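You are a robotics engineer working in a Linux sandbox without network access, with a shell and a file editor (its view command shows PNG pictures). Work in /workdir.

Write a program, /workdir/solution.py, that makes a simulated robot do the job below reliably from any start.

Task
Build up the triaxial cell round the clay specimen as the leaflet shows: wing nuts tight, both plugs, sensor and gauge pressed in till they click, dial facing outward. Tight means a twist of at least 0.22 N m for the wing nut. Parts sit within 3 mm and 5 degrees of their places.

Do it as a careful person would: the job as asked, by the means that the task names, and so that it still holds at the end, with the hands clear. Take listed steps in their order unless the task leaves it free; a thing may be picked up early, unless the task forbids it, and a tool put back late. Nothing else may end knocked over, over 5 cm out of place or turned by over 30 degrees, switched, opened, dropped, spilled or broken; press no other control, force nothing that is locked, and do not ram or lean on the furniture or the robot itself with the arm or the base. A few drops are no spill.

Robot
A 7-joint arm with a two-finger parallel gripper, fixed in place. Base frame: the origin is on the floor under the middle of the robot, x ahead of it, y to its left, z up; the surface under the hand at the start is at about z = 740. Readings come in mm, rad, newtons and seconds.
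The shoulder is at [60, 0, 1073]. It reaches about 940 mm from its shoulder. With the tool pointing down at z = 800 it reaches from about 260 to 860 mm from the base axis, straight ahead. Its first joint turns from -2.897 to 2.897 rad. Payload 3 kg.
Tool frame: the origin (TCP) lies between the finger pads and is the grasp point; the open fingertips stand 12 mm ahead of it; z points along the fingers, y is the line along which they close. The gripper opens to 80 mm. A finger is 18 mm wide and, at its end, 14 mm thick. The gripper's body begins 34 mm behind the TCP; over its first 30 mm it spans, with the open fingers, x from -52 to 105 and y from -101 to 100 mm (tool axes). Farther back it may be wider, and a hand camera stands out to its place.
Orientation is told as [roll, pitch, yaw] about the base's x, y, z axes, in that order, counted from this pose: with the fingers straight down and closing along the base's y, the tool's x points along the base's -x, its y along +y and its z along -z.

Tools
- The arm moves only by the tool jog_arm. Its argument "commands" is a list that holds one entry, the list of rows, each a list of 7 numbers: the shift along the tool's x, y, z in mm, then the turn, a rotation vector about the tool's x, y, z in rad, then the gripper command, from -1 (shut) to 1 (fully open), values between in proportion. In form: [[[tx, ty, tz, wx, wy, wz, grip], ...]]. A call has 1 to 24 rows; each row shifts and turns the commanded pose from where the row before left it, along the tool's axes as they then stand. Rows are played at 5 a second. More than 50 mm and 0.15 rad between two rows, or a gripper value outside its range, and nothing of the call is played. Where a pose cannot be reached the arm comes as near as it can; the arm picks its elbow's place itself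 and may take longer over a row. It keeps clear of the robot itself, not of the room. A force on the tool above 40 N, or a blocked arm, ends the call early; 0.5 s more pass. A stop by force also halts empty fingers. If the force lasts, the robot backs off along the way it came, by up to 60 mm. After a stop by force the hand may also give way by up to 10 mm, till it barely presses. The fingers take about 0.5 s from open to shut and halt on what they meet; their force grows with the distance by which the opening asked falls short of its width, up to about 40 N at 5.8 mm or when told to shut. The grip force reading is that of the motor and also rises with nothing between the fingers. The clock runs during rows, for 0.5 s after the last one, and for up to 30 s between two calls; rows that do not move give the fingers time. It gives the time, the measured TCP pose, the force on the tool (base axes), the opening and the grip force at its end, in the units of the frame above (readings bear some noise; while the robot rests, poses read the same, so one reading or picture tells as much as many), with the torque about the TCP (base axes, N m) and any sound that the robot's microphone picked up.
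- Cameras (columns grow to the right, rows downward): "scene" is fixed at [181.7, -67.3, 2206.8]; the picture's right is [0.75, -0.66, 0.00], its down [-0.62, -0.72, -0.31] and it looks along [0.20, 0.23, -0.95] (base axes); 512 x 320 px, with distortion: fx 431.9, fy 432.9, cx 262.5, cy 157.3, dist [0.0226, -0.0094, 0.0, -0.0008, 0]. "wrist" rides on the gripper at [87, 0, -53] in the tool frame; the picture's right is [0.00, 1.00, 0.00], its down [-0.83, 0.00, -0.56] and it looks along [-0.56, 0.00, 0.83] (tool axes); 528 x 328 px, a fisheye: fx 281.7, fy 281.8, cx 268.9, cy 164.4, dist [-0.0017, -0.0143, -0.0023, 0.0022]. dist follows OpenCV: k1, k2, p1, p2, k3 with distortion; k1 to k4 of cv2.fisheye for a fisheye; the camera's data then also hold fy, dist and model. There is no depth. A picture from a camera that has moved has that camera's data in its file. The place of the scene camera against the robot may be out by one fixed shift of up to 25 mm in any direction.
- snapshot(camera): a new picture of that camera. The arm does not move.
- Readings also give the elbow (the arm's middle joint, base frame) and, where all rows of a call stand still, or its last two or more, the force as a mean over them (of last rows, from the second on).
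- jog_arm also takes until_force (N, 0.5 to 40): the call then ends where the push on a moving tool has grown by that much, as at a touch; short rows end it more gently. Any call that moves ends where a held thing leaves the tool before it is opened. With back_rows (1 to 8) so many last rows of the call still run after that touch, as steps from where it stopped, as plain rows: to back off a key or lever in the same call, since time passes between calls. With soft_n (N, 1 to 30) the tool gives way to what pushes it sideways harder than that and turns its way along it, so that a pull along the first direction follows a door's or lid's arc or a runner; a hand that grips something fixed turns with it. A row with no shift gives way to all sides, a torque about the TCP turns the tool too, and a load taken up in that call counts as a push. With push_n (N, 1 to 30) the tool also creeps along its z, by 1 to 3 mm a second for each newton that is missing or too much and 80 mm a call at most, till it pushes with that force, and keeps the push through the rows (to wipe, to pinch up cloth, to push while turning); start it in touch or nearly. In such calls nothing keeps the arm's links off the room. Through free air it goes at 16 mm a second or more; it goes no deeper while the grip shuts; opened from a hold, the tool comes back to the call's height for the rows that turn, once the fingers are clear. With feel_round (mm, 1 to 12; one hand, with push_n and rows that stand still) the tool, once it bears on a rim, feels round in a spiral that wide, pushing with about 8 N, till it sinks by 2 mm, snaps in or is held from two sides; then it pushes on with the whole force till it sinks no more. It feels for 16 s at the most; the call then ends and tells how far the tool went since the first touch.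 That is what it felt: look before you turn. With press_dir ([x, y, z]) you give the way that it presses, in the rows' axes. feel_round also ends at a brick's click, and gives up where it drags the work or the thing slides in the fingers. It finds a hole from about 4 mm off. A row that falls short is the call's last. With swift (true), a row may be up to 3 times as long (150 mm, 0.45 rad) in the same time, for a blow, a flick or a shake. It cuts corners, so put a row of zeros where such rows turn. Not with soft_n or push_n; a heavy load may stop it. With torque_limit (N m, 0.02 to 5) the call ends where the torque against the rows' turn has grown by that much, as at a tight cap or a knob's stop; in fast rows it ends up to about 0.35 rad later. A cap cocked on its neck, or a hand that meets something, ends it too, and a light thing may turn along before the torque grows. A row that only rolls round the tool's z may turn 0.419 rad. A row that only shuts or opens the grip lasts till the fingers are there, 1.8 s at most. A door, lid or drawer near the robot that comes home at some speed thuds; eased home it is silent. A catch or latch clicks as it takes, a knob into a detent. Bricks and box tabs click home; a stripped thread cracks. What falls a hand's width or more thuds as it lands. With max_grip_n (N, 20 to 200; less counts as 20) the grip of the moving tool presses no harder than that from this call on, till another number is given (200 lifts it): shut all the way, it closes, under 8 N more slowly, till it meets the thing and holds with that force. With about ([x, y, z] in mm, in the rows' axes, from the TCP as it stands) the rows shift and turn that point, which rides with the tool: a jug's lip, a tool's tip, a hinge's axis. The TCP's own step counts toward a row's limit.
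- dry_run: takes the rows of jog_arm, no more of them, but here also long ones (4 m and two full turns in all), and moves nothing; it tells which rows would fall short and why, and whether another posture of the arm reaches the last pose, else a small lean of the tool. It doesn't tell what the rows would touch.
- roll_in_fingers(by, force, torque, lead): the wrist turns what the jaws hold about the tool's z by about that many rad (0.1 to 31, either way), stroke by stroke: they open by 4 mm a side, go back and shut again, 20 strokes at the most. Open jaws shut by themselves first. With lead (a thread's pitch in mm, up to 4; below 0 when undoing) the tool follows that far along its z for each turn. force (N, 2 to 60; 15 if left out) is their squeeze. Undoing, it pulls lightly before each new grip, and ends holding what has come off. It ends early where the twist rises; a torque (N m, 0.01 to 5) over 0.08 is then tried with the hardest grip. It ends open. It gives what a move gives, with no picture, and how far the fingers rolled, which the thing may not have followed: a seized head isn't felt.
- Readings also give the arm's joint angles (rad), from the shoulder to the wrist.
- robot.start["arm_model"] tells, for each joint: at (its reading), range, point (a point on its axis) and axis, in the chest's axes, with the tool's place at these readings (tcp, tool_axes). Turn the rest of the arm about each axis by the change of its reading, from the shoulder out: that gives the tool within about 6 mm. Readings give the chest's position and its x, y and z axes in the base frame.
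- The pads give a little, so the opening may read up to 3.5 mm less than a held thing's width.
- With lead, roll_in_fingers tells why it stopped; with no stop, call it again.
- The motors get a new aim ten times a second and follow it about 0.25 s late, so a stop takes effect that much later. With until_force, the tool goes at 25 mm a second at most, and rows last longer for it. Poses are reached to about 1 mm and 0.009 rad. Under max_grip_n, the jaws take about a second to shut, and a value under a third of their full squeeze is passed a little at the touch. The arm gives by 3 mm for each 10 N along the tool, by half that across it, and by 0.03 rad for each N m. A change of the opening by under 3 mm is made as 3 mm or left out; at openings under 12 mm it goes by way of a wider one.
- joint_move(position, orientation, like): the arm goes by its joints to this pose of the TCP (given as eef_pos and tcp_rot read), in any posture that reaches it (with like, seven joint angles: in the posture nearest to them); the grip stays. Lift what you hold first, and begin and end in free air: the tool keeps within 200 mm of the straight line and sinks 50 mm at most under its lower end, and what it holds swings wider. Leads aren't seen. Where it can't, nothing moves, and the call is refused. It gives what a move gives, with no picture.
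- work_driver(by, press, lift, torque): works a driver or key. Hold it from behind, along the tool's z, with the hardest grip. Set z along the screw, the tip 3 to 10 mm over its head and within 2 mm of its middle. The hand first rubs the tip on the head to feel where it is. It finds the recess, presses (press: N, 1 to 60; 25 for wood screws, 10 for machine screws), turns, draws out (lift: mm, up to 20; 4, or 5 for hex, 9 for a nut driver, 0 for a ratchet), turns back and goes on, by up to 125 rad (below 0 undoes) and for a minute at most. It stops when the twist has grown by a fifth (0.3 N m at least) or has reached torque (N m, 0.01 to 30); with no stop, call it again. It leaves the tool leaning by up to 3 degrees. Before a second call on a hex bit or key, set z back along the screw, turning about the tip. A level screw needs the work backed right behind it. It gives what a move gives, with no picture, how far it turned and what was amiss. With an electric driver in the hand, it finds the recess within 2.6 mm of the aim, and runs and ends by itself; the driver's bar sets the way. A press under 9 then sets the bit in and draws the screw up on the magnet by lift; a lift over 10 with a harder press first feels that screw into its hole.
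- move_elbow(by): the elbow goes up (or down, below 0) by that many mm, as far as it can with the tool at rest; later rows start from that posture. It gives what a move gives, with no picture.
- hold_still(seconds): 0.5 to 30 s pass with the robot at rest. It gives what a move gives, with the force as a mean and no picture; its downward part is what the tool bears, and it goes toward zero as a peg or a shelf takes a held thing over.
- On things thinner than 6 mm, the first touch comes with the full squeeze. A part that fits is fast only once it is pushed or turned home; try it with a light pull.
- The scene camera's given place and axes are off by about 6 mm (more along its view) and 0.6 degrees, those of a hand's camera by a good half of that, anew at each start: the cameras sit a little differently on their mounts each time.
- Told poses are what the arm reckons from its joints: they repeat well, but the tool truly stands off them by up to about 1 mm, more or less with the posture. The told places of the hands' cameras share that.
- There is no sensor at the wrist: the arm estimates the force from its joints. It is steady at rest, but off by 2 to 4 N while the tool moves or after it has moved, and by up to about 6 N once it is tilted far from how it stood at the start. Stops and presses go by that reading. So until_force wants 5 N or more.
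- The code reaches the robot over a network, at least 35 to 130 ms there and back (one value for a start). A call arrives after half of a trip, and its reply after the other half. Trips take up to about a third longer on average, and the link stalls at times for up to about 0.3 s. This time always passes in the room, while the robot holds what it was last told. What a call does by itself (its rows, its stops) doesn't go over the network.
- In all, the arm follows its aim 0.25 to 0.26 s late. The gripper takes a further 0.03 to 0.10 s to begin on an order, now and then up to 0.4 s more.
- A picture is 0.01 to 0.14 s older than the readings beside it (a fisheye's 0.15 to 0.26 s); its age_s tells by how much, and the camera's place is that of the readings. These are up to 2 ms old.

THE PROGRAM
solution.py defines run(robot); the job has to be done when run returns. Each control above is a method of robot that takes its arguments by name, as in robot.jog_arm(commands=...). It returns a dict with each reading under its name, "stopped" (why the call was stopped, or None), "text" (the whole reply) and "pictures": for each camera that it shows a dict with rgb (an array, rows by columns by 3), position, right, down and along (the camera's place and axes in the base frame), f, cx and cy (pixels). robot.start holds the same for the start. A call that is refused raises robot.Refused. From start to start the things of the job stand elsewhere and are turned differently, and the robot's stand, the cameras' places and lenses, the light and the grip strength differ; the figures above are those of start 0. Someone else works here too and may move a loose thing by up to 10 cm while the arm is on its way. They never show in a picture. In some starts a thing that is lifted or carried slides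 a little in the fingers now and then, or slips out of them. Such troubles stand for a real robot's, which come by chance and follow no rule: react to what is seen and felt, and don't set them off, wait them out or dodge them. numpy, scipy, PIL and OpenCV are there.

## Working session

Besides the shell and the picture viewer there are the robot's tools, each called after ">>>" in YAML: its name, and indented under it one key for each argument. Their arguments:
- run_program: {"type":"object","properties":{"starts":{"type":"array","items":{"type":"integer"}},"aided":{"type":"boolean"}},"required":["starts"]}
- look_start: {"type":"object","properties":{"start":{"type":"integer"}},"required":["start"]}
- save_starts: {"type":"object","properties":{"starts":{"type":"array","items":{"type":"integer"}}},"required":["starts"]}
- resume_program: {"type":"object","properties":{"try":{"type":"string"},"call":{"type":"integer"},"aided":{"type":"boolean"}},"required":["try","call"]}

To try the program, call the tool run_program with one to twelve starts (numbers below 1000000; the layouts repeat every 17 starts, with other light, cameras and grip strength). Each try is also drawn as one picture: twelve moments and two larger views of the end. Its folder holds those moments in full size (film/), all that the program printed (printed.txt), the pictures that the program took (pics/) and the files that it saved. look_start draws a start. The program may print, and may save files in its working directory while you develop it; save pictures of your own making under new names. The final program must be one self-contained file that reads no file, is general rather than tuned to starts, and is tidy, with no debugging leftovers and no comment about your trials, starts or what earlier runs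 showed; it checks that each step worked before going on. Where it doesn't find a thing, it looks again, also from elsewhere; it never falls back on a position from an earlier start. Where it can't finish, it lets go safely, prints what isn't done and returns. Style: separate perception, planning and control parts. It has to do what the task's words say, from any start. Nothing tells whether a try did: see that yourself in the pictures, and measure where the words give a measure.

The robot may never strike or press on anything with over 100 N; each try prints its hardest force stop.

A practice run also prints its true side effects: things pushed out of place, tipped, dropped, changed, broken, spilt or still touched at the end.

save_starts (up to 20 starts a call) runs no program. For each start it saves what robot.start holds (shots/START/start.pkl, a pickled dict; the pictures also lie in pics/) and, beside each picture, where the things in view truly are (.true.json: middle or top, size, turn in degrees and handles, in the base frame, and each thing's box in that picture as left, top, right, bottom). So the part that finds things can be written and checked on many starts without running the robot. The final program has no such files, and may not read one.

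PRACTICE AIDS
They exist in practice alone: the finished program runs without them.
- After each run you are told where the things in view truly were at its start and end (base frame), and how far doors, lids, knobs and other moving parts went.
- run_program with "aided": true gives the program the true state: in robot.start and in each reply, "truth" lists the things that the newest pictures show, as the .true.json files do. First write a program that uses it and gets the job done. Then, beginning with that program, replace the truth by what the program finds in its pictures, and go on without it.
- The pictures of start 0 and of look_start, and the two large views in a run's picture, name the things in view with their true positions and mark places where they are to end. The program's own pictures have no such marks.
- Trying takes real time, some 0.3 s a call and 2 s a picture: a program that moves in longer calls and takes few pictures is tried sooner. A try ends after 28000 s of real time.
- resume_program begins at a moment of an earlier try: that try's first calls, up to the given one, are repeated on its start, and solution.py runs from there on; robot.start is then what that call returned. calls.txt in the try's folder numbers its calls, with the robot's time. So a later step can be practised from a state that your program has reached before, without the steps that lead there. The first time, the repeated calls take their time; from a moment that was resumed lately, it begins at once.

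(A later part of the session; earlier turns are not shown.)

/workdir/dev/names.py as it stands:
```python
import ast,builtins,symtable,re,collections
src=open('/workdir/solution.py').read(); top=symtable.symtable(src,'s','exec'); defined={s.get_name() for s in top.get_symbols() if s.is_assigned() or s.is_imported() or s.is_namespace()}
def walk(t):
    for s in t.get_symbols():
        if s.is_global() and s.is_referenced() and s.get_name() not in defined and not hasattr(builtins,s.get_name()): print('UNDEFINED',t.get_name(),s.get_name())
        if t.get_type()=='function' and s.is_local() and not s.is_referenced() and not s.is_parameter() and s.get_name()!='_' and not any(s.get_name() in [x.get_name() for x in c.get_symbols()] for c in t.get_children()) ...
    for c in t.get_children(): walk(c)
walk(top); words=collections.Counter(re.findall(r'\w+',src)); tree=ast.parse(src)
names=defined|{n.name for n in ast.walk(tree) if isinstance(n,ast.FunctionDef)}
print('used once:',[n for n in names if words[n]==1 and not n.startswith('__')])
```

```bash
cd /workdir && cat dev/lg.sh; cat src/s36_bench.py; grep -n "X_AXIS\|Y_AXIS" src/*
```

```text
# lg.sh run [from] [to] [start]: compact log (V=regex of lines to leave out)
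f=$(ls -d /workdir/runs/$(printf %03d $1)_*${4:-}| head -1)/log.txt
awk -v a=${2:-0} -v b=${3:-99999} '{ if (match($0,/^\[[0-9]+\]/)) {n=substr($0,2,RLENGTH-2)+0} if (n>=a && n<=b) print }' $f | sed "s/  */ /g; s/\[ /[/g; s/'//g" | grep -v "${V:-zzzz}" | cut -c1-${W:-190} | awk '{ if ($2=="L") printf " | L%s %s%s", $3,$4,$5; else printf "\n%s", $0 } END {print ""}' | head -${N:-70}
# ============================================================================
# Perception, 4: what is believed to be on the bench
# ============================================================================

# Things are looked for in rounds, plain ones first, so that they are not taken for the faint ones.
ROUNDS = [["base"], ["leaflet", "head", "rack", "ring", "tray"],
          ["disc", "disc", "specimen", "cap", "gauge", "sensor", "red plug", "vent plug", "holder"],
          ["wall", "nut", "nut", "nut", "nut"], ["ram"], ["ball"]]
LEAST_MERIT = {"leaflet": 0.5, "wall": 0.04, "ram": 0.08, "nut": 0.08, "ball": 0.1}
FURNISHINGS = ("base", "leaflet", "rack", "tray")
TOPS = {"tray": (7.6, RAIL_TOP), "rack": (RACK_TOP,), "base": (PLATE_TOP,), "head": (HEAD_TOP,)}


def turn_to_vent(head, pictures):
    """The head looks the same after a quarter turn, but for its vent. Turns it so that the vent lies on a dark spot."""
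    def darkness(pose):
        points = np.r_[VENT_PLACE, HEAD_TOP] + np.vstack([1.2 * circle(8), 5.5 * circle(8)])
        depths = []
        for picture in pictures:
            pixels = picture.project(apply(pose, points))
            if picture.shows(pixels).all() and not head.shape.hides(points, apply(inverse(pose), picture.eye)).any():
                spot, round_it = sample(picture.tones, pixels)[:, 2].reshape(2, -1)
                depths.append(np.sort(round_it)[1] - spot.mean())
        return max(depths, default=0.1)
    head.pose = max((head.pose @ turn_z(k * math.pi / 2) for k in range(4)), key=darkness)


def add_details(thing, pictures, others):
    if thing.kind == "head":
        turn_to_vent(thing, pictures)
    if thing.kind in ("nut", "gauge") and not thing.upright:
        thing.pose = tilted(thing, pictures, others).pose


class Bench:
    """The things found so far, and the ways in which new pictures correct them."""

    def __init__(self, camera):
        self.camera, self.things, self.footprint, self.traces, self.doubts = camera, [], [], [], []

    def all(self, kind):
        return [thing for thing in self.things if thing.kind == kind]

    def one(self, kind):
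        return next(iter(self.all(kind)), None)

    def loose(self, kind):
        """Of the things of this kind that are not fitted yet, the one that showed best."""
        return max((thing for thing in self.all(kind) if not thing.fitted), key=lambda thing: thing.merit, default=None)

    def besides(self, thing):
        return [other for other in self.things if other is not thing]

    def missing(self):
        kinds = sum(ROUNDS, [])
        for thing in self.things:
            kinds.remove(thing.kind)
        return kinds

    def find(self, kinds, pictures, centre, reach):
        """Looks for things of these kinds round the centre, and takes in those that are found."""
        for round_ in ROUNDS:
            wanted = [kind for kind in kinds if kind in round_]
            if not wanted:
                continue
            known = [thing for thing in self.things if thing.kind != "tray" or not {"disc", "ring"} & set(wanted)]
            for merit, thing in search(wanted, pictures, known, centre, reach):
                if (thing.kind in wanted and merit > LEAST_MERIT.get(thing.kind, 0.12) and not self.doubted(thing)
                        and all(overlap(thing, other) < 4 for other in self.things)):
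                    thing.merit = merit
                    add_details(thing, best_views(thing, pictures), self.things)
                    wanted.remove(thing.kind)
                    self.things.append(thing)
        self.traces = [(kind, place) for kind, place in self.traces if kind in self.missing() + [None]]

    def suspects(self, kind, pictures, centre, reach):
        """What may be a dropped thing of this kind, on the bench or on something else: the likeliest first."""
        floors = [(None, 0.0)] + [(thing, thing.pose[2, 3] + top - TABLE_Z)
                                  for thing in self.things for top in TOPS.get(thing.kind, ())
                                  if np.linalg.norm((thing.middle - centre)[:2]) < reach + thing.shape.size]
        rests, found = [rest for rest in RESTS + FALLEN if rest.pose[2, 3] != RAIL_TOP], []
        for support, floor in floors:
            known = [other for other in self.besides(support)
                     if other.pose[2, 3] > TABLE_Z + floor - 15 or not other.fitted and other.kind != "base"]
            area = (support.middle, support.shape.size) if support and reach > support.shape.size else (centre, reach)
            found += [(merit * self.trust(thing), thing)
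                      for merit, thing in search([kind], pictures, known, *area, floor, rests)
                      if abs(sunk(thing, self.things)) < 8]
        return sorted(found, key=lambda pair: -pair[0])

    def trust(self, thing):
        """The cell has many edges and glints of its own, so a small thing that seems to lie on it has to show well."""
        on_the_cell = np.linalg.norm((thing.middle - self.one("base").middle)[:2]) < 125 and thing.bottom > TABLE_Z + 5
        return 0.0 if self.doubted(thing) else 0.42 if on_the_cell else 1.0

    def doubted(self, thing):
        """Whether it lies where something has twice been neither taken nor stirred."""
        return sum(math.dist(place, thing.middle) < 6 for place in self.doubts) > 1

    def adopt(self, kind, pictures, centre):
        """Takes in a dropped thing, if close pictures show one at the centre. Gives it, or None."""
        trials = self.suspects(kind, pictures, centre, 30)[:3]
        if kind != "ball":
            trials = [tilted(thing, pictures, self.things, True) for _, thing in trials]
            trials = [(Evidence(thing, pictures, self.things).merit * self.trust(thing), thing) for thing in trials]
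        trials = [(merit, thing) for merit, thing in trials
                  if sunk(thing, self.things) < 4 and math.dist(thing.middle, centre) < 20 + 0.5 * thing.shape.size]
        merit, best = max(trials, key=lambda pair: pair[0], default=(0, None))
        if merit < 1.4 * LEAST_MERIT.get(kind, 0.12):
            return None
        if kind == "head":
            turn_to_vent(best, pictures)
        best.merit, best.views = 1 + merit, pictures
        self.things.append(best)
        return best

    def lose(self, thing, place=None):
        """Forgets a thing, but for the place round which it may be."""
        self.things.remove(thing)
        self.traces.append((thing.kind, np.r_[(thing.middle if place is None else place)[:2], TABLE_Z]))

    def surroundings(self, thing):
        """What a thing can hide behind, or cannot reach into. The tray carries things."""
        return [other for other in self.besides(thing) if other.kind != "tray" or thing.kind not in ("disc", "ring")]

    def move(self, thing, pose):
        """The cell moves as a whole with its base or its head, and whatever stands in the rack moves with the rack."""
        change, cell = pose @ inverse(thing.pose), thing.kind == "base" or thing.kind == "head" and thing.fitted
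        for other in self.besides(thing):
            if cell and (other.fitted or other.kind == "base") or other.racked and thing.kind == "rack":
                other.pose = change @ other.pose
        thing.pose = pose

    def confirm(self, thing, pictures):
        """Corrects the pose of a thing that should be about where it was. Gives its merit, or 0 if it is not there."""
        def rated(trial, favour=1.0):
            return favour * Evidence(trial, pictures, others).merit, trial
        others, floor = self.surroundings(thing), (thing.bottom - TABLE_Z) * (thing.bottom > TABLE_Z + 5)
        if thing.kind == "ball":
            trials = search_ball(pictures, others, thing.middle, 20, floor)
        else:
            turns = np.radians(range(0, 180, 12)) if thing.kind == "nut" and thing.upright else [0.0]
            span, favours = 6 if thing.fitted else 12, (1.15, 0.6, 0.6) if thing.racked else (1.15, 1, 1)
            trials = [Thing(thing.kind, thing.pose), *comb(thing, pictures, others, turns, span, 1.2, 2)]
            trials = [rated(settle(trial, pictures, others), favour) for trial, favour in zip(trials, favours)]
            if thing.racked:
                trials.append(rated(cocked(thing, pictures, others)))
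            if thing.kind not in FURNISHINGS and not thing.upright:
                reach = max(20, 1.2 * thing.shape.size)
                trials += search([thing.kind], pictures, others, thing.middle, reach, floor, RESTS + FALLEN)
            level = [pair for pair in trials if thing.kind in ("nut", "gauge") and abs(pair[1].pose[2, 1]) > 0.997]
            if level:
                trials.append(rated(tilted(max(level, key=lambda pair: pair[0])[1], pictures, others)))
        merit, best = max(trials, key=lambda pair: pair[0], default=(0.0, thing))
        if merit < 0.7 * LEAST_MERIT.get(thing.kind, 0.12):
            return 0.0
        self.move(thing, best.pose)
        return merit

    def watch(self, thing, picture):
        """Confirms a thing by a new picture and the last few of it, or by the new one alone if they disagree.

        A nut on its rod mirrors the head and may hardly show. It counts as being there if the head is.
        """
        earlier, others = thing.views[-3:], self.surroundings(thing)
        thing.views = earlier + [picture]
        merit = self.confirm(thing, thing.views)
        if earlier and Evidence(thing, [picture], others).edges < 0.4 * Evidence(thing, earlier, others).edges:
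            thing.views = [picture]
            merit = self.confirm(thing, thing.views)
        if not merit and thing.kind == "nut" and thing.bottom > TABLE_Z + WALL_HEIGHT and thing.upright:
            return self.confirm(self.one("head"), [picture])
        return merit

    def review(self, pictures, place, reach):
        """Checks the things within reach of a place, which may have been pushed."""
        near = [thing for thing in self.things if np.linalg.norm((thing.middle - place)[:2]) < reach + thing.shape.size]
        for thing in near:
            views = best_views(thing, pictures)
            if thing.fitted or thing.kind == "ball" or Evidence(thing, views, self.surroundings(thing)).seen < 1.2:
                continue
            thing.views = []
            if not self.confirm(thing, views):
                if thing.kind in FURNISHINGS:
                    self.relocate(thing, pictures)
                else:
                    self.lose(thing)

    def marks(self, thing):
        """What can show where a thing stands: the thing, and for the base of the closed cell also its head."""
        return [thing] + [head for head in self.all("head") if head.fitted and thing.kind == "base"]

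    def best_shown(self, things, picture):
        """Of these things, the one that the picture shows best, or None if it shows too little of each."""
        things = [thing for thing in things if Outline(picture, thing).share > 0.38]
        return max(things, key=lambda thing: Evidence(thing, [picture], self.besides(thing)).merit, default=None)

    def relocate(self, thing, pictures):
        """Finds a thing that has been moved along with all that it carries."""
        mark = self.marks(thing)[-1]
        others = [other for other in self.besides(thing) if not other.fitted and not other.racked]
        for merit, found in search([mark.kind], pictures, others, mark.middle, 160, mark.pose[2, 3] - TABLE_Z)[:1]:
            poses = [found.pose @ turn_z(k * math.pi / 2) for k in range(1 if mark is thing else 4)]
            if merit > 0.08:
                self.move(mark, min(poses, key=lambda pose: gap(pose, mark.pose)[1]))

    def calibrate_by_fingers(self, pictures):
        align_fingers(self.camera, pictures)
        calibrate(self.camera, pictures, [], [])

    def calibrate_by_base(self, finger_pictures, pictures):
        """Takes the bench's grey from round the base, and refines the camera's seat with the base's many edges."""
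        base = self.one("base")
        spots = np.vstack([base.pose[:3, 3] + radius * circle(60) for radius in (160, 220)])
        greys = [sample(p.rgb, p.project(spots))[p.shows(p.project(spots))] for p in pictures]
        self.camera.grey = np.median(np.vstack(greys), axis=0).astype(np.float32)
        calibrate(self.camera, finger_pictures, [(base, best_views(base, pictures, 6))], self.things)

    def calibrate_by_all(self, finger_pictures, pictures):
        plain = ("base", "head", "rack", "ring", "disc", "cap", "holder")
        sightings = [(thing, best_views(thing, pictures, 5)) for thing in self.things if thing.kind in plain]
        calibrate(self.camera, finger_pictures, sightings, self.things, (2.5, 2, 1.5))
src/s10_geometry.py:5:X_AXIS, Y_AXIS, UP = np.eye(3)
```

```bash
cd /workdir && grep -n "W head" runs/050_start1025/log.txt | head -3; tail -40 runs/050_start1025/log.txt | cut -c1-220
```

```text
[2314] in hand gauge SLID [0.2 0.  1.6] -0.0 nominal TB [-0.2 -0.2 -1.8] t2 y-47 fit TB [-0.2 -0.2 -0.2] t2 y-47
[2314] confirm base 0.22 moved [-0.   0.6 -0. ] 0.001 TB [-0.7  0.7  0.8] t0 y-47
[2317] in hand gauge TB [-0.6  0.3 -0.1] t2 y-47
[2317] confirm base 0.4 moved [ 0.1  0.1 -0. ] 0.0 TB [-0.8  0.6  0.8] t0 y-47
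[2320]    jog_ until_force=10.0 [497.6 317.1 822.7] F [0.7, 0.9, -0.2] w 49.0 ['stopped in row 10: touch']
[2320] L 1.9 [0.4 0.4]
[2321]    jog_ until_force=16.0 [497.4 316.9 821.2] F [-3.4, -1.0, -0.1] w 49.0 ['heard: snap', 'stopped in row 7: touch']
[2323] SITS True [ 0.  0. -0.]
[2323] CHECKPOINT gauge t 3102.0 cpu 754
[2323] PICK sensor [671.8 -89.9 751. ] cost 22 tilt 30 60 -> press base w 22.0 True 33.0
[2329] confirm sensor 0.42 moved [-0.4  0.5 -0. ] 0.012 TB [1.4 1.7 0. ] t90 y-149
[2332] confirm sensor 0.65 moved [-0.1 -0.1  0. ] 0.003 TB [1.5 1.7 0. ] t90 y-149
[2336] L 0.1 [-0.   0.3]
[2338] picked True 21.1
[2341]    jog_ [616.3 170.8 985.8] F [-0.7, -0.9, -0.7] w 32.6 ['heard: thud']
[2341] FORCED DROP sensor [616.3 170.8 985.8]
[2341] TROUBLE place forced
[2341] LOSE sensor [671.5 -89.7 751. ]
[2342] SEEK LOST sensor [616.3 170.8 740. ]
[2360] confirm base 0.59 moved [ 0.1  0.2 -0. ] 0.0 TB [-1.   0.4  0.8] t0 y-47
[2360] confirm rack 0.89 moved [0.9 0.8 0. ] 0.002 
[2360] confirm holder 0.84 moved [ 0.1  0.2 -0. ] 0.005 
[2360] confirm vent plug 0.71 moved [ 0.3 -0.2  0. ] 0.025 TB [-0.9  0.5 -0. ] t90 y22
[2372] adopt sensor [547.1 106.9 751. ] (array([547. , 107.5, 751. ]), np.float64(1.55), [0.0, 1.0, 0.0], 'TB [ 1.  -0.5  0. ] t90 y43') 
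[2372] found [547.  107.5 751. ] 1.55 TB [ 1.  -0.5  0. ] t90 y43
[2372] PICK sensor [547.  107.5 751. ] cost 14 tilt 30 60 -> press base w 22.0 True 33.0
[2378] confirm sensor 0.64 moved [-0.2 -0.2 -0. ] 0.005 TB [ 1.1 -0.4  0. ] t90 y43
[2381] confirm sensor 0.68 moved [-0.2 -0.1  0. ] 0.004 TB [ 1.3 -0.3 -0. ] t90 y43
[2385] L 0.4 [0.1 0. ]
[2387] picked True 21.1
[2393] in hand sensor TB [-0.3  0.1  2.4] t0 y-23
[2393] confirm base 0.27 moved [-0.5  0.4  0. ] 0.001 TB [-0.5  0.   0.8] t0 y-47
[2396] in hand sensor TB [ 0.2 -0.3  2.3] t0 y-22
[2396] confirm base 0.52 moved [-0.  0.  0.] 0.0 TB [-0.5  0.   0.8] t0 y-47
[2399]    jog_ until_force=10.0 [456.6 362.1 814.4] F [-1.5, -1.8, 0.5] w 21.1 ['stopped in row 11: touch']
[2399] L 0.6 [0.2 0.1]
[2400]    jog_ until_force=16.0 [456.4 362.  813.2] F [-1.7, -2.8, -2.7] w 21.1 ['heard: snap', 'stopped in row 6: touch']
[2402] SITS True [0. 0. 0.]
[2402] CHECKPOINT sensor t 3225.1 cpu 776
[2402] WITHDRAW
```

```bash
cd /workdir && for s in 1020 1025 1027 1034; do echo == $s; grep -h "Stopped" runs/050_start$s/printed.txt | cut -c1-200; grep -n "FORCED DROP\|WORK LOOSE\|nowhere" runs/050_start$s/log.txt | cut -c1-120 | head -20; done; ls runs/050_start1025
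```

```text
== 1020
8:[157] FORCED DROP ring [352.8 441.9 879.6]
44:[248] FORCED DROP disc [431.1 471.  951.5]
95:[400] FORCED DROP specimen [631.1 346.5 912.9]
151:[534] FORCED DROP cap [449.1 377.7 982.9]
186:[855] WORK LOOSE cap [530.7 254.5 758.9]
244:[1009] FORCED DROP wall [ 505.8  494.  1125.4]
269:[1245] TROUBLE fit the cell wall is nowhere to be seen
270:[1245] FAILED cell wall the cell wall is nowhere to be seen
337:[1439] FORCED DROP red plug [331.2 562.1 837.7]
345:[1469] WORK LOOSE red plug [335.5 570.  750. ]
392:[1602] FORCED DROP gauge [654.4 157.5 968.7]
472:[1817] FORCED DROP sensor [517.4 389.3 984.2]
499:[2137] WORK LOOSE sensor [-38.4 966.  751. ]
509:[2193] TROUBLE fit the sensor is nowhere to be seen
510:[2193] FAILED sensor the sensor is nowhere to be seen
== 1025
40:[212] FORCED DROP specimen [707.4 113.4 847.7]
71:[292] FORCED DROP disc [501.6 445.9 949.5]
114:[399] FORCED DROP ball [568.4 324.6 961. ]
170:[601] WORK LOOSE ball [529.7 251.3 769. ]
226:[803] WORK LOOSE ball [529.7 250.8 769. ]
262:[902] WORK LOOSE ball [225.7 327.5 747. ]
318:[1381] WORK LOOSE ball [636.7 -74.1 747. ]
358:[1580] WORK LOOSE ball [ 85.3 480.4 747. ]
383:[1642] WORK LOOSE ball [ 96. 473. 747.]
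407:[1703] WORK LOOSE ball [ 86.6 480.2 747. ]
440:[1798] FORCED DROP head [581.5 399.7 977.5]
462:[2078] WORK LOOSE head [550.8 676.4 763. ]
473:[2127] TROUBLE fit the cell head is nowhere to be seen
474:[2127] FAILED cell head the cell head is nowhere to be seen
491:[2176] FORCED DROP red plug [567.5  53.8 817.6]
557:[2341] FORCED DROP sensor [616.3 170.8 985.8]
== 1027
11:[145] FORCED DROP ring [317.1 395.5 959.3]
57:[312] WORK LOOSE ring [338.9 406.7 764.5]
129:[748] WORK LOOSE ring [340.8 407.3 764.5]
180:[1142] TROUBLE fit the sealing ring is nowhere to be seen
181:[1142] FAILED sealing ring the sealing ring is nowhere to be seen
188:[1161] FORCED DROP disc [150.2 575.5 795.5]
278:[1441] FORCED DROP cap [604.7 379.8 856.6]
308:[1518] FORCED DROP ball [418.9 290.  992.3]
340:[1835] WORK LOOSE ball [215.2 221.4 747. ]
351:[1895] TROUBLE fit the ball is nowhere to be seen
352:[1895] FAILED ball the ball is nowhere to be seen
360:[1914] FORCED DROP wall [ 400.9  427.5 1119.9]
417:[2309] WORK LOOSE wall [282.9 404.  822.5]
487:[2942] WORK LOOSE wall [301.9 398.2 812.5]
543:[3188] WORK LOOSE wall [308.3 388.1 822.1]
600:[3444] WORK LOOSE wall [300.7 370.3 838.8]
== 1034
28:[196] FORCED DROP disc [335.1 409.7 796.3]
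108:[406] FORCED DROP cap [576.  140.7 961.4]
183:[618] FORCED DROP head [606.2 237.2 979. ]
208:[860] TROUBLE fit the cell head is nowhere to be seen
209:[860] FAILED cell head the cell head is nowhere to be seen
216:[878] FORCED DROP red plug [588.9 100.8 833.3]
267:[1016] FORCED DROP gauge [784.1  43.  826.5]
294:[1316] WORK LOOSE gauge [106.3 867.5 751. ]
307:[1387] TROUBLE fit the gauge is nowhere to be seen
308:[1387] FAILED gauge the gauge is nowhere to be seen
316:[1406] FORCED DROP sensor [ 475.4  273.7 1005.7]
344:[1736] TROUBLE fit the sensor is nowhere to be seen
345:[1736] FAILED sensor the sensor is nowhere to be seen
calls.txt
cp123.pkl
cp166.pkl
cp1779.pkl
cp196.pkl
cp2265.pkl
cp2323.pkl
cp2402.pkl
cp274.pkl
cp352.pkl
cp382.pkl
film
film.png
joints.pkl
log.txt
look0004.pkl
look0008.pkl
look0012.pkl
look0016.pkl
look0020.pkl
look0023.pkl
look0026.pkl
look0031.pkl
look0035.pkl
look0039.pkl
look0043.pkl
look0047.pkl
look0051.pkl
look0055.pkl
look0059.pkl
look0063.pkl
look0067.pkl
look0071.pkl
look0075.pkl
look0079.pkl
look0083.pkl
look0087.pkl
look0091.pkl
look0095.pkl
look0099.pkl
look0103.pkl
look0107.pkl
look0111.pkl
look0115.pkl
look0119.pkl
look0123.pkl
look0128.pkl
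look0131.pkl
look0143.pkl
look0146.pkl
look0166.pkl
look0171.pkl
look0174.pkl
look0187.pkl
look0190.pkl
look0196.pkl
look0201.pkl
look0204.pkl
look0218.pkl
look0222.pkl
look0226.pkl
look0230.pkl
look0234.pkl
look0238.pkl
look0242.pkl
look0248.pkl
look0251.pkl
look0264.pkl
look0268.pkl
look0274.pkl
look0280.pkl
look0283.pkl
look0298.pkl
look0302.pkl
look0306.pkl
look0310.pkl
look0314.pkl
look0318.pkl
look0322.pkl
look0327.pkl
look0330.pkl
look0343.pkl
look0346.pkl
look0352.pkl
look0357.pkl
look0360.pkl
look0372.pkl
look0375.pkl
look0382.pkl
look0387.pkl
look0390.pkl
look0405.pkl
look0409.pkl
look0413.pkl
look0417.pkl
look0421.pkl
look0425.pkl
look0429.pkl
look0433.pkl
look0437.pkl
look0441.pkl
look0445.pkl
look0449.pkl
look0453.pkl
look0458.pkl
look0462.pkl
look0466.pkl
look0470.pkl
look0474.pkl
look0478.pkl
look0482.pkl
look0486.pkl
look0490.pkl
look0494.pkl
look0500.pkl
look0506.pkl
look0510.pkl
look0514.pkl
look0518.pkl
look0522.pkl
look0526.pkl
look0530.pkl
look0535.pkl
look0541.pkl
look0545.pkl
look0549.pkl
look0553.pkl
look0557.pkl
look0561.pkl
look0565.pkl
look0571.pkl
look0577.pkl
look0581.pkl
look0585.pkl
look0589.pkl
look0593.pkl
look0597.pkl
look0601.pkl
look0607.pkl
look0611.pkl
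look0615.pkl
look0619.pkl
look0623.pkl
look0627.pkl
look0631.pkl
look0635.pkl
look0639.pkl
look0643.pkl
look0649.pkl
look0655.pkl
look0659.pkl
look0663.pkl
look0667.pkl
look0671.pkl
look0675.pkl
look0679.pkl
look0684.pkl
look0690.pkl
look0694.pkl
look0698.pkl
look0702.pkl
look0706.pkl
look0710.pkl
look0714.pkl
look0718.pkl
look0722.pkl
look0726.pkl
look0730.pkl
look0734.pkl
look0738.pkl
look0743.pkl
look0747.pkl
look0751.pkl
look0755.pkl
look0759.pkl
look0763.pkl
look0767.pkl
look0773.pkl
look0779.pkl
look0783.pkl
look0787.pkl
look0791.pkl
look0795.pkl
look0799.pkl
look0803.pkl
look0809.pkl
look0813.pkl
look0817.pkl
look0821.pkl
look0825.pkl
look0829.pkl
look0833.pkl
look0837.pkl
look0841.pkl
look0845.pkl
look0851.pkl
look0857.pkl
look0861.pkl
look0865.pkl
look0869.pkl
look0873.pkl
look0877.pkl
look0881.pkl
look0886.pkl
look0889.pkl
look0894.pkl
look0899.pkl
look0902.pkl
look0908.pkl
look0912.pkl
look0916.pkl
look0920.pkl
look0924.pkl
look0928.pkl
look0932.pkl
look0936.pkl
look0940.pkl
look0944.pkl
look0948.pkl
look0952.pkl
look0956.pkl
look0961.pkl
look0965.pkl
look0969.pkl
look0973.pkl
look0977.pkl
look0981.pkl
look0985.pkl
look0989.pkl
look0993.pkl
look0997.pkl
look1001.pkl
look1005.pkl
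look1009.pkl
look1014.pkl
look1018.pkl
look1022.pkl
look1026.pkl
look1030.pkl
look1034.pkl
look1038.pkl
look1042.pkl
look1046.pkl
look1050.pkl
look1054.pkl
look1058.pkl
look1062.pkl
look1066.pkl
look1070.pkl
look1074.pkl
look1078.pkl
look1082.pkl
look1086.pkl
look1090.pkl
look1094.pkl
look1098.pkl
look1102.pkl
look1106.pkl
look1110.pkl
look1114.pkl
look1118.pkl
look1122.pkl
look1126.pkl
look1130.pkl
look1134.pkl
look1138.pkl
look1142.pkl
look1146.pkl
look1150.pkl
look1154.pkl
look1158.pkl
look1162.pkl
look1166.pkl
look1170.pkl
look1174.pkl
look1178.pkl
look1182.pkl
look1186.pkl
look1190.pkl
look1194.pkl
look1198.pkl
look1202.pkl
look1206.pkl
look1210.pkl
look1214.pkl
look1218.pkl
look1224.pkl
look1227.pkl
look1239.pkl
look1243.pkl
look1247.pkl
look1251.pkl
look1255.pkl
look1259.pkl
look1263.pkl
look1267.pkl
look1271.pkl
look1275.pkl
look1279.pkl
look1283.pkl
look1287.pkl
look1293.pkl
look1299.pkl
look1303.pkl
look1307.pkl
look1311.pkl
look1315.pkl
look1319.pkl
look1323.pkl
look1327.pkl
look1331.pkl
look1335.pkl
look1339.pkl
look1343.pkl
look1347.pkl
look1352.pkl
look1356.pkl
look1360.pkl
look1364.pkl
look1368.pkl
look1372.pkl
look1376.pkl
look1381.pkl
look1387.pkl
look1391.pkl
look1395.pkl
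look1399.pkl
look1403.pkl
look1407.pkl
look1411.pkl
look1417.pkl
look1423.pkl
look1427.pkl
look1431.pkl
look1435.pkl
look1439.pkl
look1443.pkl
look1447.pkl
look1451.pkl
look1455.pkl
look1459.pkl
look1463.pkl
look1467.pkl
look1471.pkl
look1476.pkl
look1480.pkl
look1484.pkl
look1488.pkl
look1492.pkl
look1496.pkl
look1500.pkl
look1504.pkl
look1508.pkl
look1512.pkl
look1516.pkl
look1520.pkl
look1524.pkl
look1529.pkl
look1533.pkl
look1537.pkl
look1541.pkl
look1545.pkl
look1549.pkl
look1553.pkl
look1557.pkl
look1561.pkl
look1565.pkl
look1570.pkl
look1575.pkl
look1580.pkl
look1587.pkl
look1591.pkl
look1595.pkl
look1599.pkl
look1603.pkl
look1607.pkl
look1611.pkl
look1616.pkl
look1621.pkl
look1626.pkl
look1631.pkl
look1634.pkl
look1639.pkl
look1642.pkl
look1648.pkl
look1652.pkl
look1656.pkl
look1660.pkl
look1664.pkl
look1668.pkl
look1672.pkl
look1677.pkl
look1680.pkl
look1685.pkl
look1690.pkl
look1695.pkl
look1698.pkl
look1703.pkl
look1710.pkl
look1714.pkl
look1718.pkl
look1722.pkl
look1726.pkl
look1730.pkl
look1734.pkl
look1739.pkl
look1746.pkl
look1750.pkl
look1762.pkl
look1765.pkl
look1772.pkl
look1786.pkl
look1789.pkl
look1804.pkl
look1808.pkl
look1812.pkl
look1816.pkl
look1820.pkl
look1824.pkl
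look1828.pkl
look1833.pkl
look1837.pkl
look1841.pkl
look1845.pkl
look1849.pkl
look1853.pkl
look1857.pkl
look1861.pkl
look1865.pkl
look1869.pkl
look1874.pkl
look1878.pkl
look1882.pkl
look1886.pkl
look1890.pkl
look1894.pkl
look1898.pkl
look1902.pkl
look1906.pkl
look1910.pkl
look1914.pkl
look1918.pkl
look1922.pkl
look1926.pkl
look1930.pkl
look1934.pkl
look1938.pkl
look1942.pkl
look1946.pkl
look1950.pkl
look1954.pkl
look1958.pkl
look1962.pkl
look1966.pkl
look1970.pkl
look1974.pkl
look1978.pkl
look1982.pkl
look1986.pkl
look1990.pkl
look1994.pkl
look1998.pkl
look2002.pkl
look2006.pkl
look2010.pkl
look2014.pkl
look2018.pkl
look2022.pkl
look2026.pkl
look2030.pkl
look2034.pkl
look2038.pkl
look2042.pkl
look2046.pkl
look2050.pkl
look2054.pkl
look2058.pkl
look2062.pkl
look2066.pkl
look2070.pkl
look2074.pkl
look2078.pkl
look2092.pkl
look2096.pkl
look2100.pkl
look2104.pkl
look2108.pkl
look2112.pkl
look2116.pkl
look2120.pkl
look2134.pkl
look2137.pkl
look2148.pkl
look2151.pkl
look2161.pkl
look2166.pkl
look2169.pkl
look2183.pkl
look2187.pkl
look2191.pkl
look2195.pkl
look2199.pkl
look2203.pkl
look2207.pkl
look2212.pkl
look2215.pkl
look2226.pkl
look2229.pkl
look2239.pkl
look2242.pkl
look2255.pkl
look2258.pkl
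look2271.pkl
look2274.pkl
look2285.pkl
look2288.pkl
look2298.pkl
look2301.pkl
look2314.pkl
look2317.pkl
look2329.pkl
look2332.pkl
look2348.pkl
look2352.pkl
look2356.pkl
look2360.pkl
look2364.pkl
look2368.pkl
look2372.pkl
look2378.pkl
look2381.pkl
look2393.pkl
look2396.pkl
pics
printed.txt
solution.py
```

```bash
cd /workdir && df -h /workdir | tail -1; sed -n 440,474p runs/050_start1025/log.txt | sed "s/  */ /g" | cut -c1-230; echo; sed -n 183,209p runs/050_start1034/log.txt | sed "s/  */ /g" | cut -c1-230; echo; sed -n 267,308p runs/050_start1034/log.txt | sed "s/  */ /g" | cut -c1-200
```

```text
/dev/vda        252G   18G   65G  21% /
[1798] FORCED DROP head [581.5 399.7 977.5]
[1798] TROUBLE place forced
[1798] LOSE head [249.8 699. 763. ]
[1799] SEEK LOST head [581.5 399.7 740. ]
[1814] jog_ [528. 453.9 969.4] F [0.7, -1.3, -0.8] w 79.9 ['heard: thud']
[1816] confirm base 0.39 moved [ 0.1 -0.2 -0. ] 0.001 TB [-1.4 0.7 0.8] t0 y-47
[1828] adopt head [636.5 181.7 787. ] None TB [-93.5 488.3 -24. ] t180 y60
[1828] found NOTHING
[1828] SEEK head
[1828] SEEK LOST head [581.5 399.7 740. ]
[1845] confirm base 0.62 moved [-0.4 -0. -0. ] 0.003 TB [-1.1 0.7 0.8] t0 y-47
[1857] adopt head [662. 180.8 787. ] None TB [-119. 489.2 -24. ] t180 y60
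[1869] adopt head [439.2 319.3 785. ] None TB [103.8 350.7 -22. ] t180 y60
[1869] found NOTHING
[2054] confirm base 0.68 moved [-0.3 0.3 0. ] 0.001 TB [-0.8 0.4 0.8] t0 y-47
[2054] confirm tray 0.75 moved [ 0.3 -0.2 -0. ] 0.0 
[2054] confirm gauge 0.58 moved [-0. -0.1 0. ] 0.001 TB [-0.5 0.3 -0. ] t90 y-72
[2054] confirm nut 0.57 moved [-0.1 -0.4 0. ] 0.007 TB [ 408.2 -354.1 -0.5] t90 y-64
[2054] confirm nut 0.54 moved [0.1 0. 0. ] 0.007 TB [ 355.1 -322.4 -0.5] t90 y-64
[2066] adopt head [550.8 676.4 763. ] None TB [-7.8 -6.4 -0. ] t180 y60
[2078] adopt head [269.3 423.1 770.6] None TB [273.7 246.9 -7.6] t180 y60
[2078] found NOTHING
[2078] WORK LOOSE head [550.8 676.4 763. ]
[2078] SHOVE [494.3 761.4 757.5] [ 18.3 -27.4]
[2084] L 12.0 [-0.3 0.5]
[2085] L 8.7 [-0.7 1.1]
[2085] LOSE head [550.8 676.4 763. ]
[2086] SEEK LOST head [550.8 676.4 740. ]
[2116] adopt head [544.8 669.8 763. ] None TB [-1.8 -0.8 0. ] t180 y59
[2116] found NOTHING
[2126] L -6.8 [ 0.2 -0.5]
[2127] LOSE head [582.9 396.2 929. ]
[2127] SITS None [0. 0. 0.]
[2127] TROUBLE fit the cell head is nowhere to be seen
[2127] FAILED cell head the cell head is nowhere to be seen

[618] FORCED DROP head [606.2 237.2 979. ]
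[618] TROUBLE place forced
[618] LOSE head [311.2 584.4 763. ]
[619] SEEK LOST head [606.2 237.2 740. ]
[637] confirm base 0.13 moved [-0.2 0.1 -0. ] 0.0 TB [0.5 0.1 0.8] t0 y-37
[637] found NOTHING
[637] SEEK head
[637] SEEK LOST head [606.2 237.2 740. ]
[646] jog_ [558. 264.5 993.5] F [2.2, 0.9, 5.4] w 79.8 ['stopped in row 4: the force on the tool passed its limit at 40 N (the readings are from after the stop)']
[650] confirm base 0.0 moved [0. 0. 0.] 0.0 TB [0.5 0.1 0.8] t0 y-37
[650] found NOTHING
[653] jog_ [722.3 167.2 853. ] F [4.8, -2.1, 5.0] w 79.8 ['the forearm leant on something, up to 4 N']
[661] jog_ [459.7 170.6 851. ] F [-0.3, 0.4, 3.1] w 79.8 ['heard: thud']
[709] jog_ [472. 312.8 896.6] F [-1.9, 0.0, 6.2] w 79.8 ['stopped in row 10: the force on the tool passed its limit at 44 N (the readings are from after the stop)']
[825] confirm base 0.28 moved [-0. 0.1 -0. ] 0.0 TB [0.5 0. 0.8] t0 y-37
[825] confirm tray 0.69 moved [-1.6 1.5 -0. ] 0.007 
[825] confirm red plug 0.5 moved [ 2.3 -2.3 -0. ] 0.1 
[825] confirm vent plug 0.51 moved [0.5 0. 0. ] 0.023 TB [ 0.7 0.8 -0. ] t90 y-137
[825] confirm nut 0.38 moved [-1.2 1.5 0. ] 0.044 TB [ 1. -0.5 -0.5] t90 y-37
[837] adopt head [135.4 915.3 763. ] None TB [ 329.6 -649.3 8. ] t10 y-107
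[849] adopt head [116. 889.6 763. ] None TB [ 349. -623.6 8. ] t10 y-107
[849] found NOTHING
[859] L -6.4 [0.6 0.1]
[860] LOSE head [607.2 233.7 929. ]
[860] SITS None [0. 0. 0.]
[860] TROUBLE fit the cell head is nowhere to be seen
[860] FAILED cell head the cell head is nowhere to be seen

[1016] FORCED DROP gauge [784.1 43. 826.5]
[1016] TROUBLE place forced
[1016] LOSE gauge [943.5 -48.7 751. ]
[1017] SEEK LOST gauge [784.1 43. 740. ]
[1034] confirm rack 0.53 moved [ 0. 1. -0.] 0.004 
[1034] confirm holder 0.74 moved [ 0.2 0.1 -0. ] 0.004 
[1034] confirm ram 0.31 moved [-0.2 -0. 0. ] 0.0 TB [1.4 0.6 1. ] t0 y156
[1046] adopt gauge [790.5 42.5 783. ] None TB [-5.5 6.5 8. ] t0 y180
[1060] adopt gauge [684.9 148.6 781. ] None 
[1060] found NOTHING
[1060] SEEK gauge
[1060] SEEK LOST gauge [784.1 43. 740. ]
[1077] confirm rack 0.54 moved [ 0.1 0.2 -0. ] 0.002 
[1077] confirm holder 0.74 moved [-0. 0.1 -0. ] 0.003 
[1077] confirm ram 0.3 moved [0.4 0.2 0. ] 0.001 TB [1.1 0.4 1. ] t0 y156
[1089] adopt gauge [789.4 42.7 783. ] None TB [-4.4 6.3 8. ] t0 y180
[1103] adopt gauge [685. 148.4 781. ] None 
[1103] found NOTHING
[1280] confirm base 0.46 moved [-0.6 1. -0. ] 0.002 TB [ 0.5 -0.1 0.8] t0 y-37
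[1280] confirm tray 0.69 moved [-0.7 0.4 -0. ] 0.0 
[1280] confirm vent plug 0.49 moved [-0.2 0.3 -0. ] 0.023 TB [ 1.2 0.1 -0. ] t90 y-47
[1280] confirm sensor 0.48 moved [ 3.1 -2.5 0.2] 3.142 TB [1.3 1.3 0. ] t90 y-30
[1280] confirm nut 0.36 moved [ 0.2 -0.4 0. ] 0.01 TB [ 0.8 -0.2 -0.5] t90 y-37
[1292] adopt gauge [106.3 867.5 751. ] None TB [ 678.7 -818.5 40. ] t0 y180
[1304] adopt gauge [174.5 930.1 751. ] None TB [ 610.5 -881.1 40. ] t0 y180
[1316] adopt gauge [-121.3 537.1 759. ] None TB [ 906.3 -488.1 32. ] t0 y180
[1316] found NOTHING
[1316] WORK LOOSE gauge [106.3 867.5 751. ]
[1316] SHOVE [ 65.3 859.7 757.5] [32.4 6.4]
[1321] L 29.2 [0.1 0.4]
[1322] L 28.9 [-0.1 0.2]
[1322] LOSE gauge [106.3 867.5 751. ]
[1323] SEEK LOST gauge [106.3 867.5 740. ]
[1352] adopt gauge [163. 926.1 751. ] None TB [ 622. -877.1 40. ] t0 y180
[1364] adopt gauge [160. 959.1 751. ] None TB [ 625. -910.1 40. ] t0 y180
[1376] adopt gauge [ 63.5 932.9 759. ] None TB [ 721.5 -883.9 32. ] t0 y180
[1376] found NOTHING
[1386] L -19.7 [-0.3 -0.4]
[1387] LOSE gauge [537.3 141.2 805.5]
[1387] SITS None [0. 0. 0.]
[1387] TROUBLE fit the gauge is nowhere to be seen
[1387] FAILED gauge the gauge is nowhere to be seen
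```

```bash
cd /workdir && cat dev/v13.py; cat dev/lib.py | head -80; sed -n 95,160p src/s20_parts.py
```

```text
exec(open('/workdir/dev/lib.py').read())
ims=[]
for spec in sys.argv[1:]:
    run,at,half,calls=spec.split(':'); at=np.array(eval(at),float); half=int(half)
    L=sorted(int(f[-8:-4]) for f in glob.glob(f'/workdir/runs/{run}/look*.pkl'))
    for c in [c for c in L if c<=int(calls)][-3:]:
        b,p=look_of(run,c); ims.append(label(crop(p,[],at,half,130/half,gain=1.5),f'{run[-4:]} {c}'))
grid(ims,6)
import glob,pickle,sys,time,os
for f in sorted(glob.glob('/workdir/src/s*.py')): exec(compile(open(f).read(),f,'exec'))
sys.path.insert(0,'/workdir/dev')
from sheet import sheet
np.set_printoptions(precision=2,suppress=True,linewidth=170)
def survey_of(n):
    shots,truth,start=pickle.load(open(glob.glob(f'/workdir/runs/*_start{n}/survey.pkl')[0],'rb'))
    cam=Camera(start['pictures']['wrist'],pose_of(start))
    return cam,{k:Picture(cam,d['rgb'],pose_of(l),l['width']) for k,l,d in shots},truth,start
NAMES={'cell base':'base','red sealing ring':'ring','porous disc':'disc','clay specimen':'specimen','brass loading cap':'cap','steel ball':'ball','clear cell wall':'wall','blue cell head':'head','loading ram':'ram','wing nut':'nut','yellow vent plug':'vent plug','blue pressure sensor':'sensor','pressure gauge':'gauge','red blanking plug':'red plug','ball holder':'holder','ribbed parts board':'tray'}
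def true_things(truth):
    out=[]
    for t in truth:
        k=NAMES.get(t['name'])
        if k is None: continue
        c=np.array(t['centre']); y=math.radians(t['yaw']); sh=SHAPES[k]
        if t['tilt']>45: R=turn_z(y if k in('nut','gauge') else y-math.pi/2)@turn_x(math.pi/2)
        else: R=turn_z(y)
        T=frame(c)@R@frame(-sh.middle)
        if any(o.kind==k and np.linalg.norm(o.middle-c)<5 for o in out): continue
        out.append(Thing(k,T))
    return out
STARTS=[n for n in range(51,68) if n!=64]
def crop(p,things,centre,half=30,scale=4,others=(),gain=1.3):
    c=p.project(np.array(centre)[None])[0]; M=np.array([[scale,0,scale*(half-c[0])],[0,scale,scale*(half-c[1])]])
    im=cv2.warpAffine(np.clip(p.rgb[:,:,::-1]*gain,0,255).astype(np.uint8),M,(int(2*half*scale),)*2,flags=cv2.INTER_CUBIC)
    for t in things:
        o=Outline(p,t,others)
        for u,v in o.pixels@M[:,:2].T+M[:,2]: cv2.circle(im,(int(round(u)),int(round(v))),0,(0,255,0),-1)
    return im
def label(im,s): cv2.putText(im,s,(3,12),0,0.42,(0,255,255),1); return im
def tour_of(n):
    d=pickle.load(open(sorted(glob.glob(f'/workdir/runs/*_start{n}/tour.pkl'))[-1],'rb'))
    cam=Camera(d['start']['pictures']['wrist'],pose_of(d['start'])); cam.mount,cam.grey=d['mount'],d['grey']
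    b=Bench(cam); b.things=[Thing(*x) for x in d['things']]
    return b,[Picture(cam,*x) for x in d['pictures']],[Picture(cam,*x) for x in d['fingers']],d['start']
def truth_of(n):
    if n==64:
        L=[('cell base',397,402,837,-46),('red sealing ring',159,434,759,0),('porous disc',33,480,760,0),('porous disc',74,538,760,0),('clay specimen',645,231,778,0),('brass loading cap',215,289,750,0),('steel ball',327,153,747,0),('clear cell wall',272,554,812,0),('blue cell head',175,784,763,-82),('loading ram',486,299,778,0),('wing nut',609,279,749,-92),('wing nut',453,90,749,-3),('wing nut',527,107,749,-14),('wing nut',609,-49,749,-88),('yellow vent plug',361,119,748,-42),('blue pressure sensor',563,36,751,164),('pressure gauge',725,66,751,5)]
        return true_things([dict(name=a,centre=(x,y,z),yaw=w,tilt=90*any(k in a for k in('nut','plug','sensor','gauge'))) for a,x,y,z,w in L])
    return true_things(pickle.load(open(glob.glob(f'/workdir/runs/*_start{n}/survey.pkl')[0],'rb'))[1])
def miss(t,T):
    c=[o for o in T if o.kind==t.kind]
    if not c: return None
    o=min(c,key=lambda o:np.linalg.norm((o.middle-t.middle)[:2]))
    ang=gap(o.pose,t.pose)[1] if t.kind in('head','base') else angle_between(o.pose[:3,2],t.pose[:3,2])
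    return np.linalg.norm((o.middle-t.middle)[:2]),math.degrees(ang)
FAILS=[(51,'nut',821),(51,'red plug',657),(52,'nut',840),(52,'sensor',702),(53,'nut',423),(54,'gauge',733),(57,'nut',749),(58,'nut',708),(59,'nut',735),(60,'nut',567),(62,'nut',616),(62,'nut',511),(65,'nut',800),(65,'red plug',738),(65,'gauge',886),(65,'sensor',868),(66,'vent plug',659),(67,'nut',478)]
def scene(n,kind,r):
    b,P,F,start=tour_of(n); T=truth_of(n); kin=Kinematics(start)
    K=[Thing(*x) for x in pickle.load(open(f'/workdir/dev/found{n}.pkl','rb'))]
    if n in(62,66): K=[k for k in K if k.kind!='nut']+[t for t in T if t.kind=='nut']
    K=[k for k in K if k.kind!='ball']+[t for t in T if t.kind=='ball']
    b.things=K; b.footprint=[Thing(t.kind,t.pose) for t in K]
    for seat in leaflet_seats():
        part=[t for t in b.all(seat.kind) if not t.fitted][0]
        if part.kind==kind and abs(kin.radius(part.middle)-r)<2: return b,kin,part,seat
        part.pose=seat.pose(b); part.fitted=True
def describe(t,kin):
    a,b=t.start@t.hold.pose,t.end@t.hold.pose
    tl=lambda T:round(math.degrees(math.acos(-T[2,2])))
    w={'set':'T','slide':'R'}.get(t.stand.way) if t.stand.host is None or t.stand.host.kind=='rack' else 'G'
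    return f"{w}{tl(a)}/{tl(b)}"+('n' if abs(t.start_opening-t.hold.width)<9 or abs(t.end_opening-t.hold.width)<9 else '')
START0=pickle.load(open('/workdir/shots/0/start.pkl','rb'))
def look_of(run,call):
    d=pickle.load(open(glob.glob(f'/workdir/runs/{run:03d}_*/look{call:04d}.pkl')[0] if isinstance(run,int) else f'/workdir/runs/{run}/look{call:04d}.pkl','rb'))
    cam=Camera(START0['pictures']['wrist'],pose_of(START0)); cam.mount,cam.grey=d['mount'],d['grey']
    p=Picture(cam,d['rgb'],d['tool'],d['opening'],d['load'] and Thing(*d['load']))
    b=Bench(cam)
    for k,T,f in d['things']: t=Thing(k,T); t.fitted=f; b.things.append(t)
    p.truth=d['truth']
    return b,p
def grid(ims,cols,path='/workdir/dev/out.png'):
    h,w=max(i.shape[0] for i in ims),max(i.shape[1] for i in ims)
    G=np.zeros((h*((len(ims)+cols-1)//cols),w*cols,3),np.uint8)
    for k,i in enumerate(ims): G[k//cols*h:k//cols*h+i.shape[0],k%cols*w:k%cols*w+i.shape[1]]=i
    cv2.imwrite(path,G)
def job_of(path):
    d=pickle.load(open('/workdir/runs/'+path,'rb'))
    class R: start=START0
def tray_shape():
    rails = [block((x - 3.9, x + 3.9), (-60, 60), (7.6, RAIL_TOP), paint="wood") for x in (25, 85)]
    return Shape([block((-119.9, 119.9), (-61.9, 61.9), (0, 7.6), paint="wood")] + rails, 3.0)


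def leaflet_shape():
    """A card that stands like a tent and faces -y; the origin is the middle of its front foot."""
    sheet = block((-210, 210), (0, 297), (-2, 0), shift(z=3.6) @ turn_x(math.radians(60.3)), "white")
    return Shape([sheet], 6.0, hull=[Prism([(0, 0), (300, 0), (148, 263), (-1, 4)], -210, 210, ACROSS)])


SHAPES = {
    "base": base_shape(),
    "ring": Shape([tube(46.1, 56.9, RING_THICK, "red")], 3.0, hull=[Pipe(46, 57, RING_THICK)]),
    "disc": Shape([drum(19, 0, DISC_THICK, "white")]),
    "specimen": Shape([drum(18.9, 0, 75.8, "wood")]),
    "cap": Shape([drum(18.9, 0, 20, "brass"), Mark(6.9, 20)]),
    "ball": Shape([Ball(7.0, "steel")]),
    "wall": Shape([tube(46.9, 52, WALL_HEIGHT, "glass")], 3.0, hull=[Pipe(47, 52, WALL_HEIGHT)]),
    "head": head_shape(),
    "nut": nut_shape(),
    "ram": Shape([drum(5.8, 0, 61, None), knob(11, 61, 76, 2, "grey")], 1.5),
    "vent plug": Shape([drum(2.7, 0, 8, "brass"), knob(7.8, 8, 26, 1.7, "yellow")], 1.2),
    "red plug": Shape([drum(3.8, 0, STEM, "brass"), knob(9.9, STEM, 38, 3, "red")], 1.5),
    "sensor": Shape([drum(3.8, 0, STEM, "brass"), drum(7.4, STEM, 22, None), knob(10.8, 22, 64, 2.5, "blue")], 1.5),
    "gauge": gauge_shape(),
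    "holder": Shape([drum(15.6, 0, 12, "black"), drum(8.9, 12, 16, "black"), Mark(4.4, 16)]),
    "rack": rack_shape(),
    "tray": tray_shape(),
    "leaflet": leaflet_shape(),
}


class Thing:
    """One thing on the bench: its believed pose, the last pictures of it, and the tool poses that failed on it."""

    def __init__(self, kind, pose):
        self.kind, self.shape, self.pose = kind, SHAPES[kind], pose
        self.merit, self.fitted, self.racked, self.views, self.shunned = 0.0, False, False, [], []

    @property
    def middle(self):
        return apply(self.pose, self.shape.middle)

    @property
    def bottom(self):
        return float(apply(self.pose, self.shape.skin)[:, 2].min())

    @property
    def summit(self):
        """The point over its origin that is as high as its top."""
        return np.r_[self.pose[:2, 3], apply(self.pose, self.shape.skin)[:, 2].max()]

    @property
    def upright(self):
        return self.pose[2, 2] > 0.9

    @property
    def leaning(self):
        """Whether it lies propped on something or rolled onto one side."""
        askew = abs(self.pose[2, 2]) < 0.9 and abs(self.pose[2, 1]) < 0.997
        return self.kind in ("nut", "gauge") and askew and not self.on_its_rim

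    @property
    def on_its_rim(self):
        return self.kind == "gauge" and abs(self.pose[2, 0]) > 0.85
```

```bash
cd /workdir && sed -i 's/^X_AXIS, Y_AXIS, UP = np.eye(3)/UP = np.array([0.0, 0.0, 1.0])/' src/s10_geometry.py && python3 dev/build.py && python3 dev/names.py | grep -v "unused local"; python3 -c "
import ast,sys
s=open('solution.py').read(); ast.parse(s); print(len(s.splitlines()), max(map(len,s.splitlines())))
exec(s); print('ok', run)"; head -30 solution.py; grep -n "print(\|open(\|pickle\|truth" solution.py; free -m
```

```text
used once: ['put_press', 'put_lay', 'put_drop', 'put_slide', 'put_set', 'put_screw']
3055 120
ok <function run at 0x7feb23adf2e0>
"""Builds up a triaxial cell round a clay specimen, as its leaflet shows."""

import contextlib
import functools
import itertools
import math

import cv2
import numpy as np
from scipy.spatial import ConvexHull, KDTree
from scipy.spatial.transform import Rotation


# ============================================================================
# Geometry: frames and simple solids (mm, rad)
# ============================================================================

UP = np.array([0.0, 0.0, 1.0])


def unit(v):
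    v = np.asarray(v, float)
    return v / (np.linalg.norm(v, axis=-1, keepdims=True) + 1e-12)


def wrap(angle, period=2 * math.pi):
    return (angle + period / 2) % period - period / 2


def frame(place=(0, 0, 0), axes=None):
3054:        print(f"Stopped: {trouble}. Not done: {', '.join(job.undone())}.")
               total        used        free      shared  buff/cache   available
Mem:            3984         485        2664          13        1130        3499
Swap:              0           0           0
```

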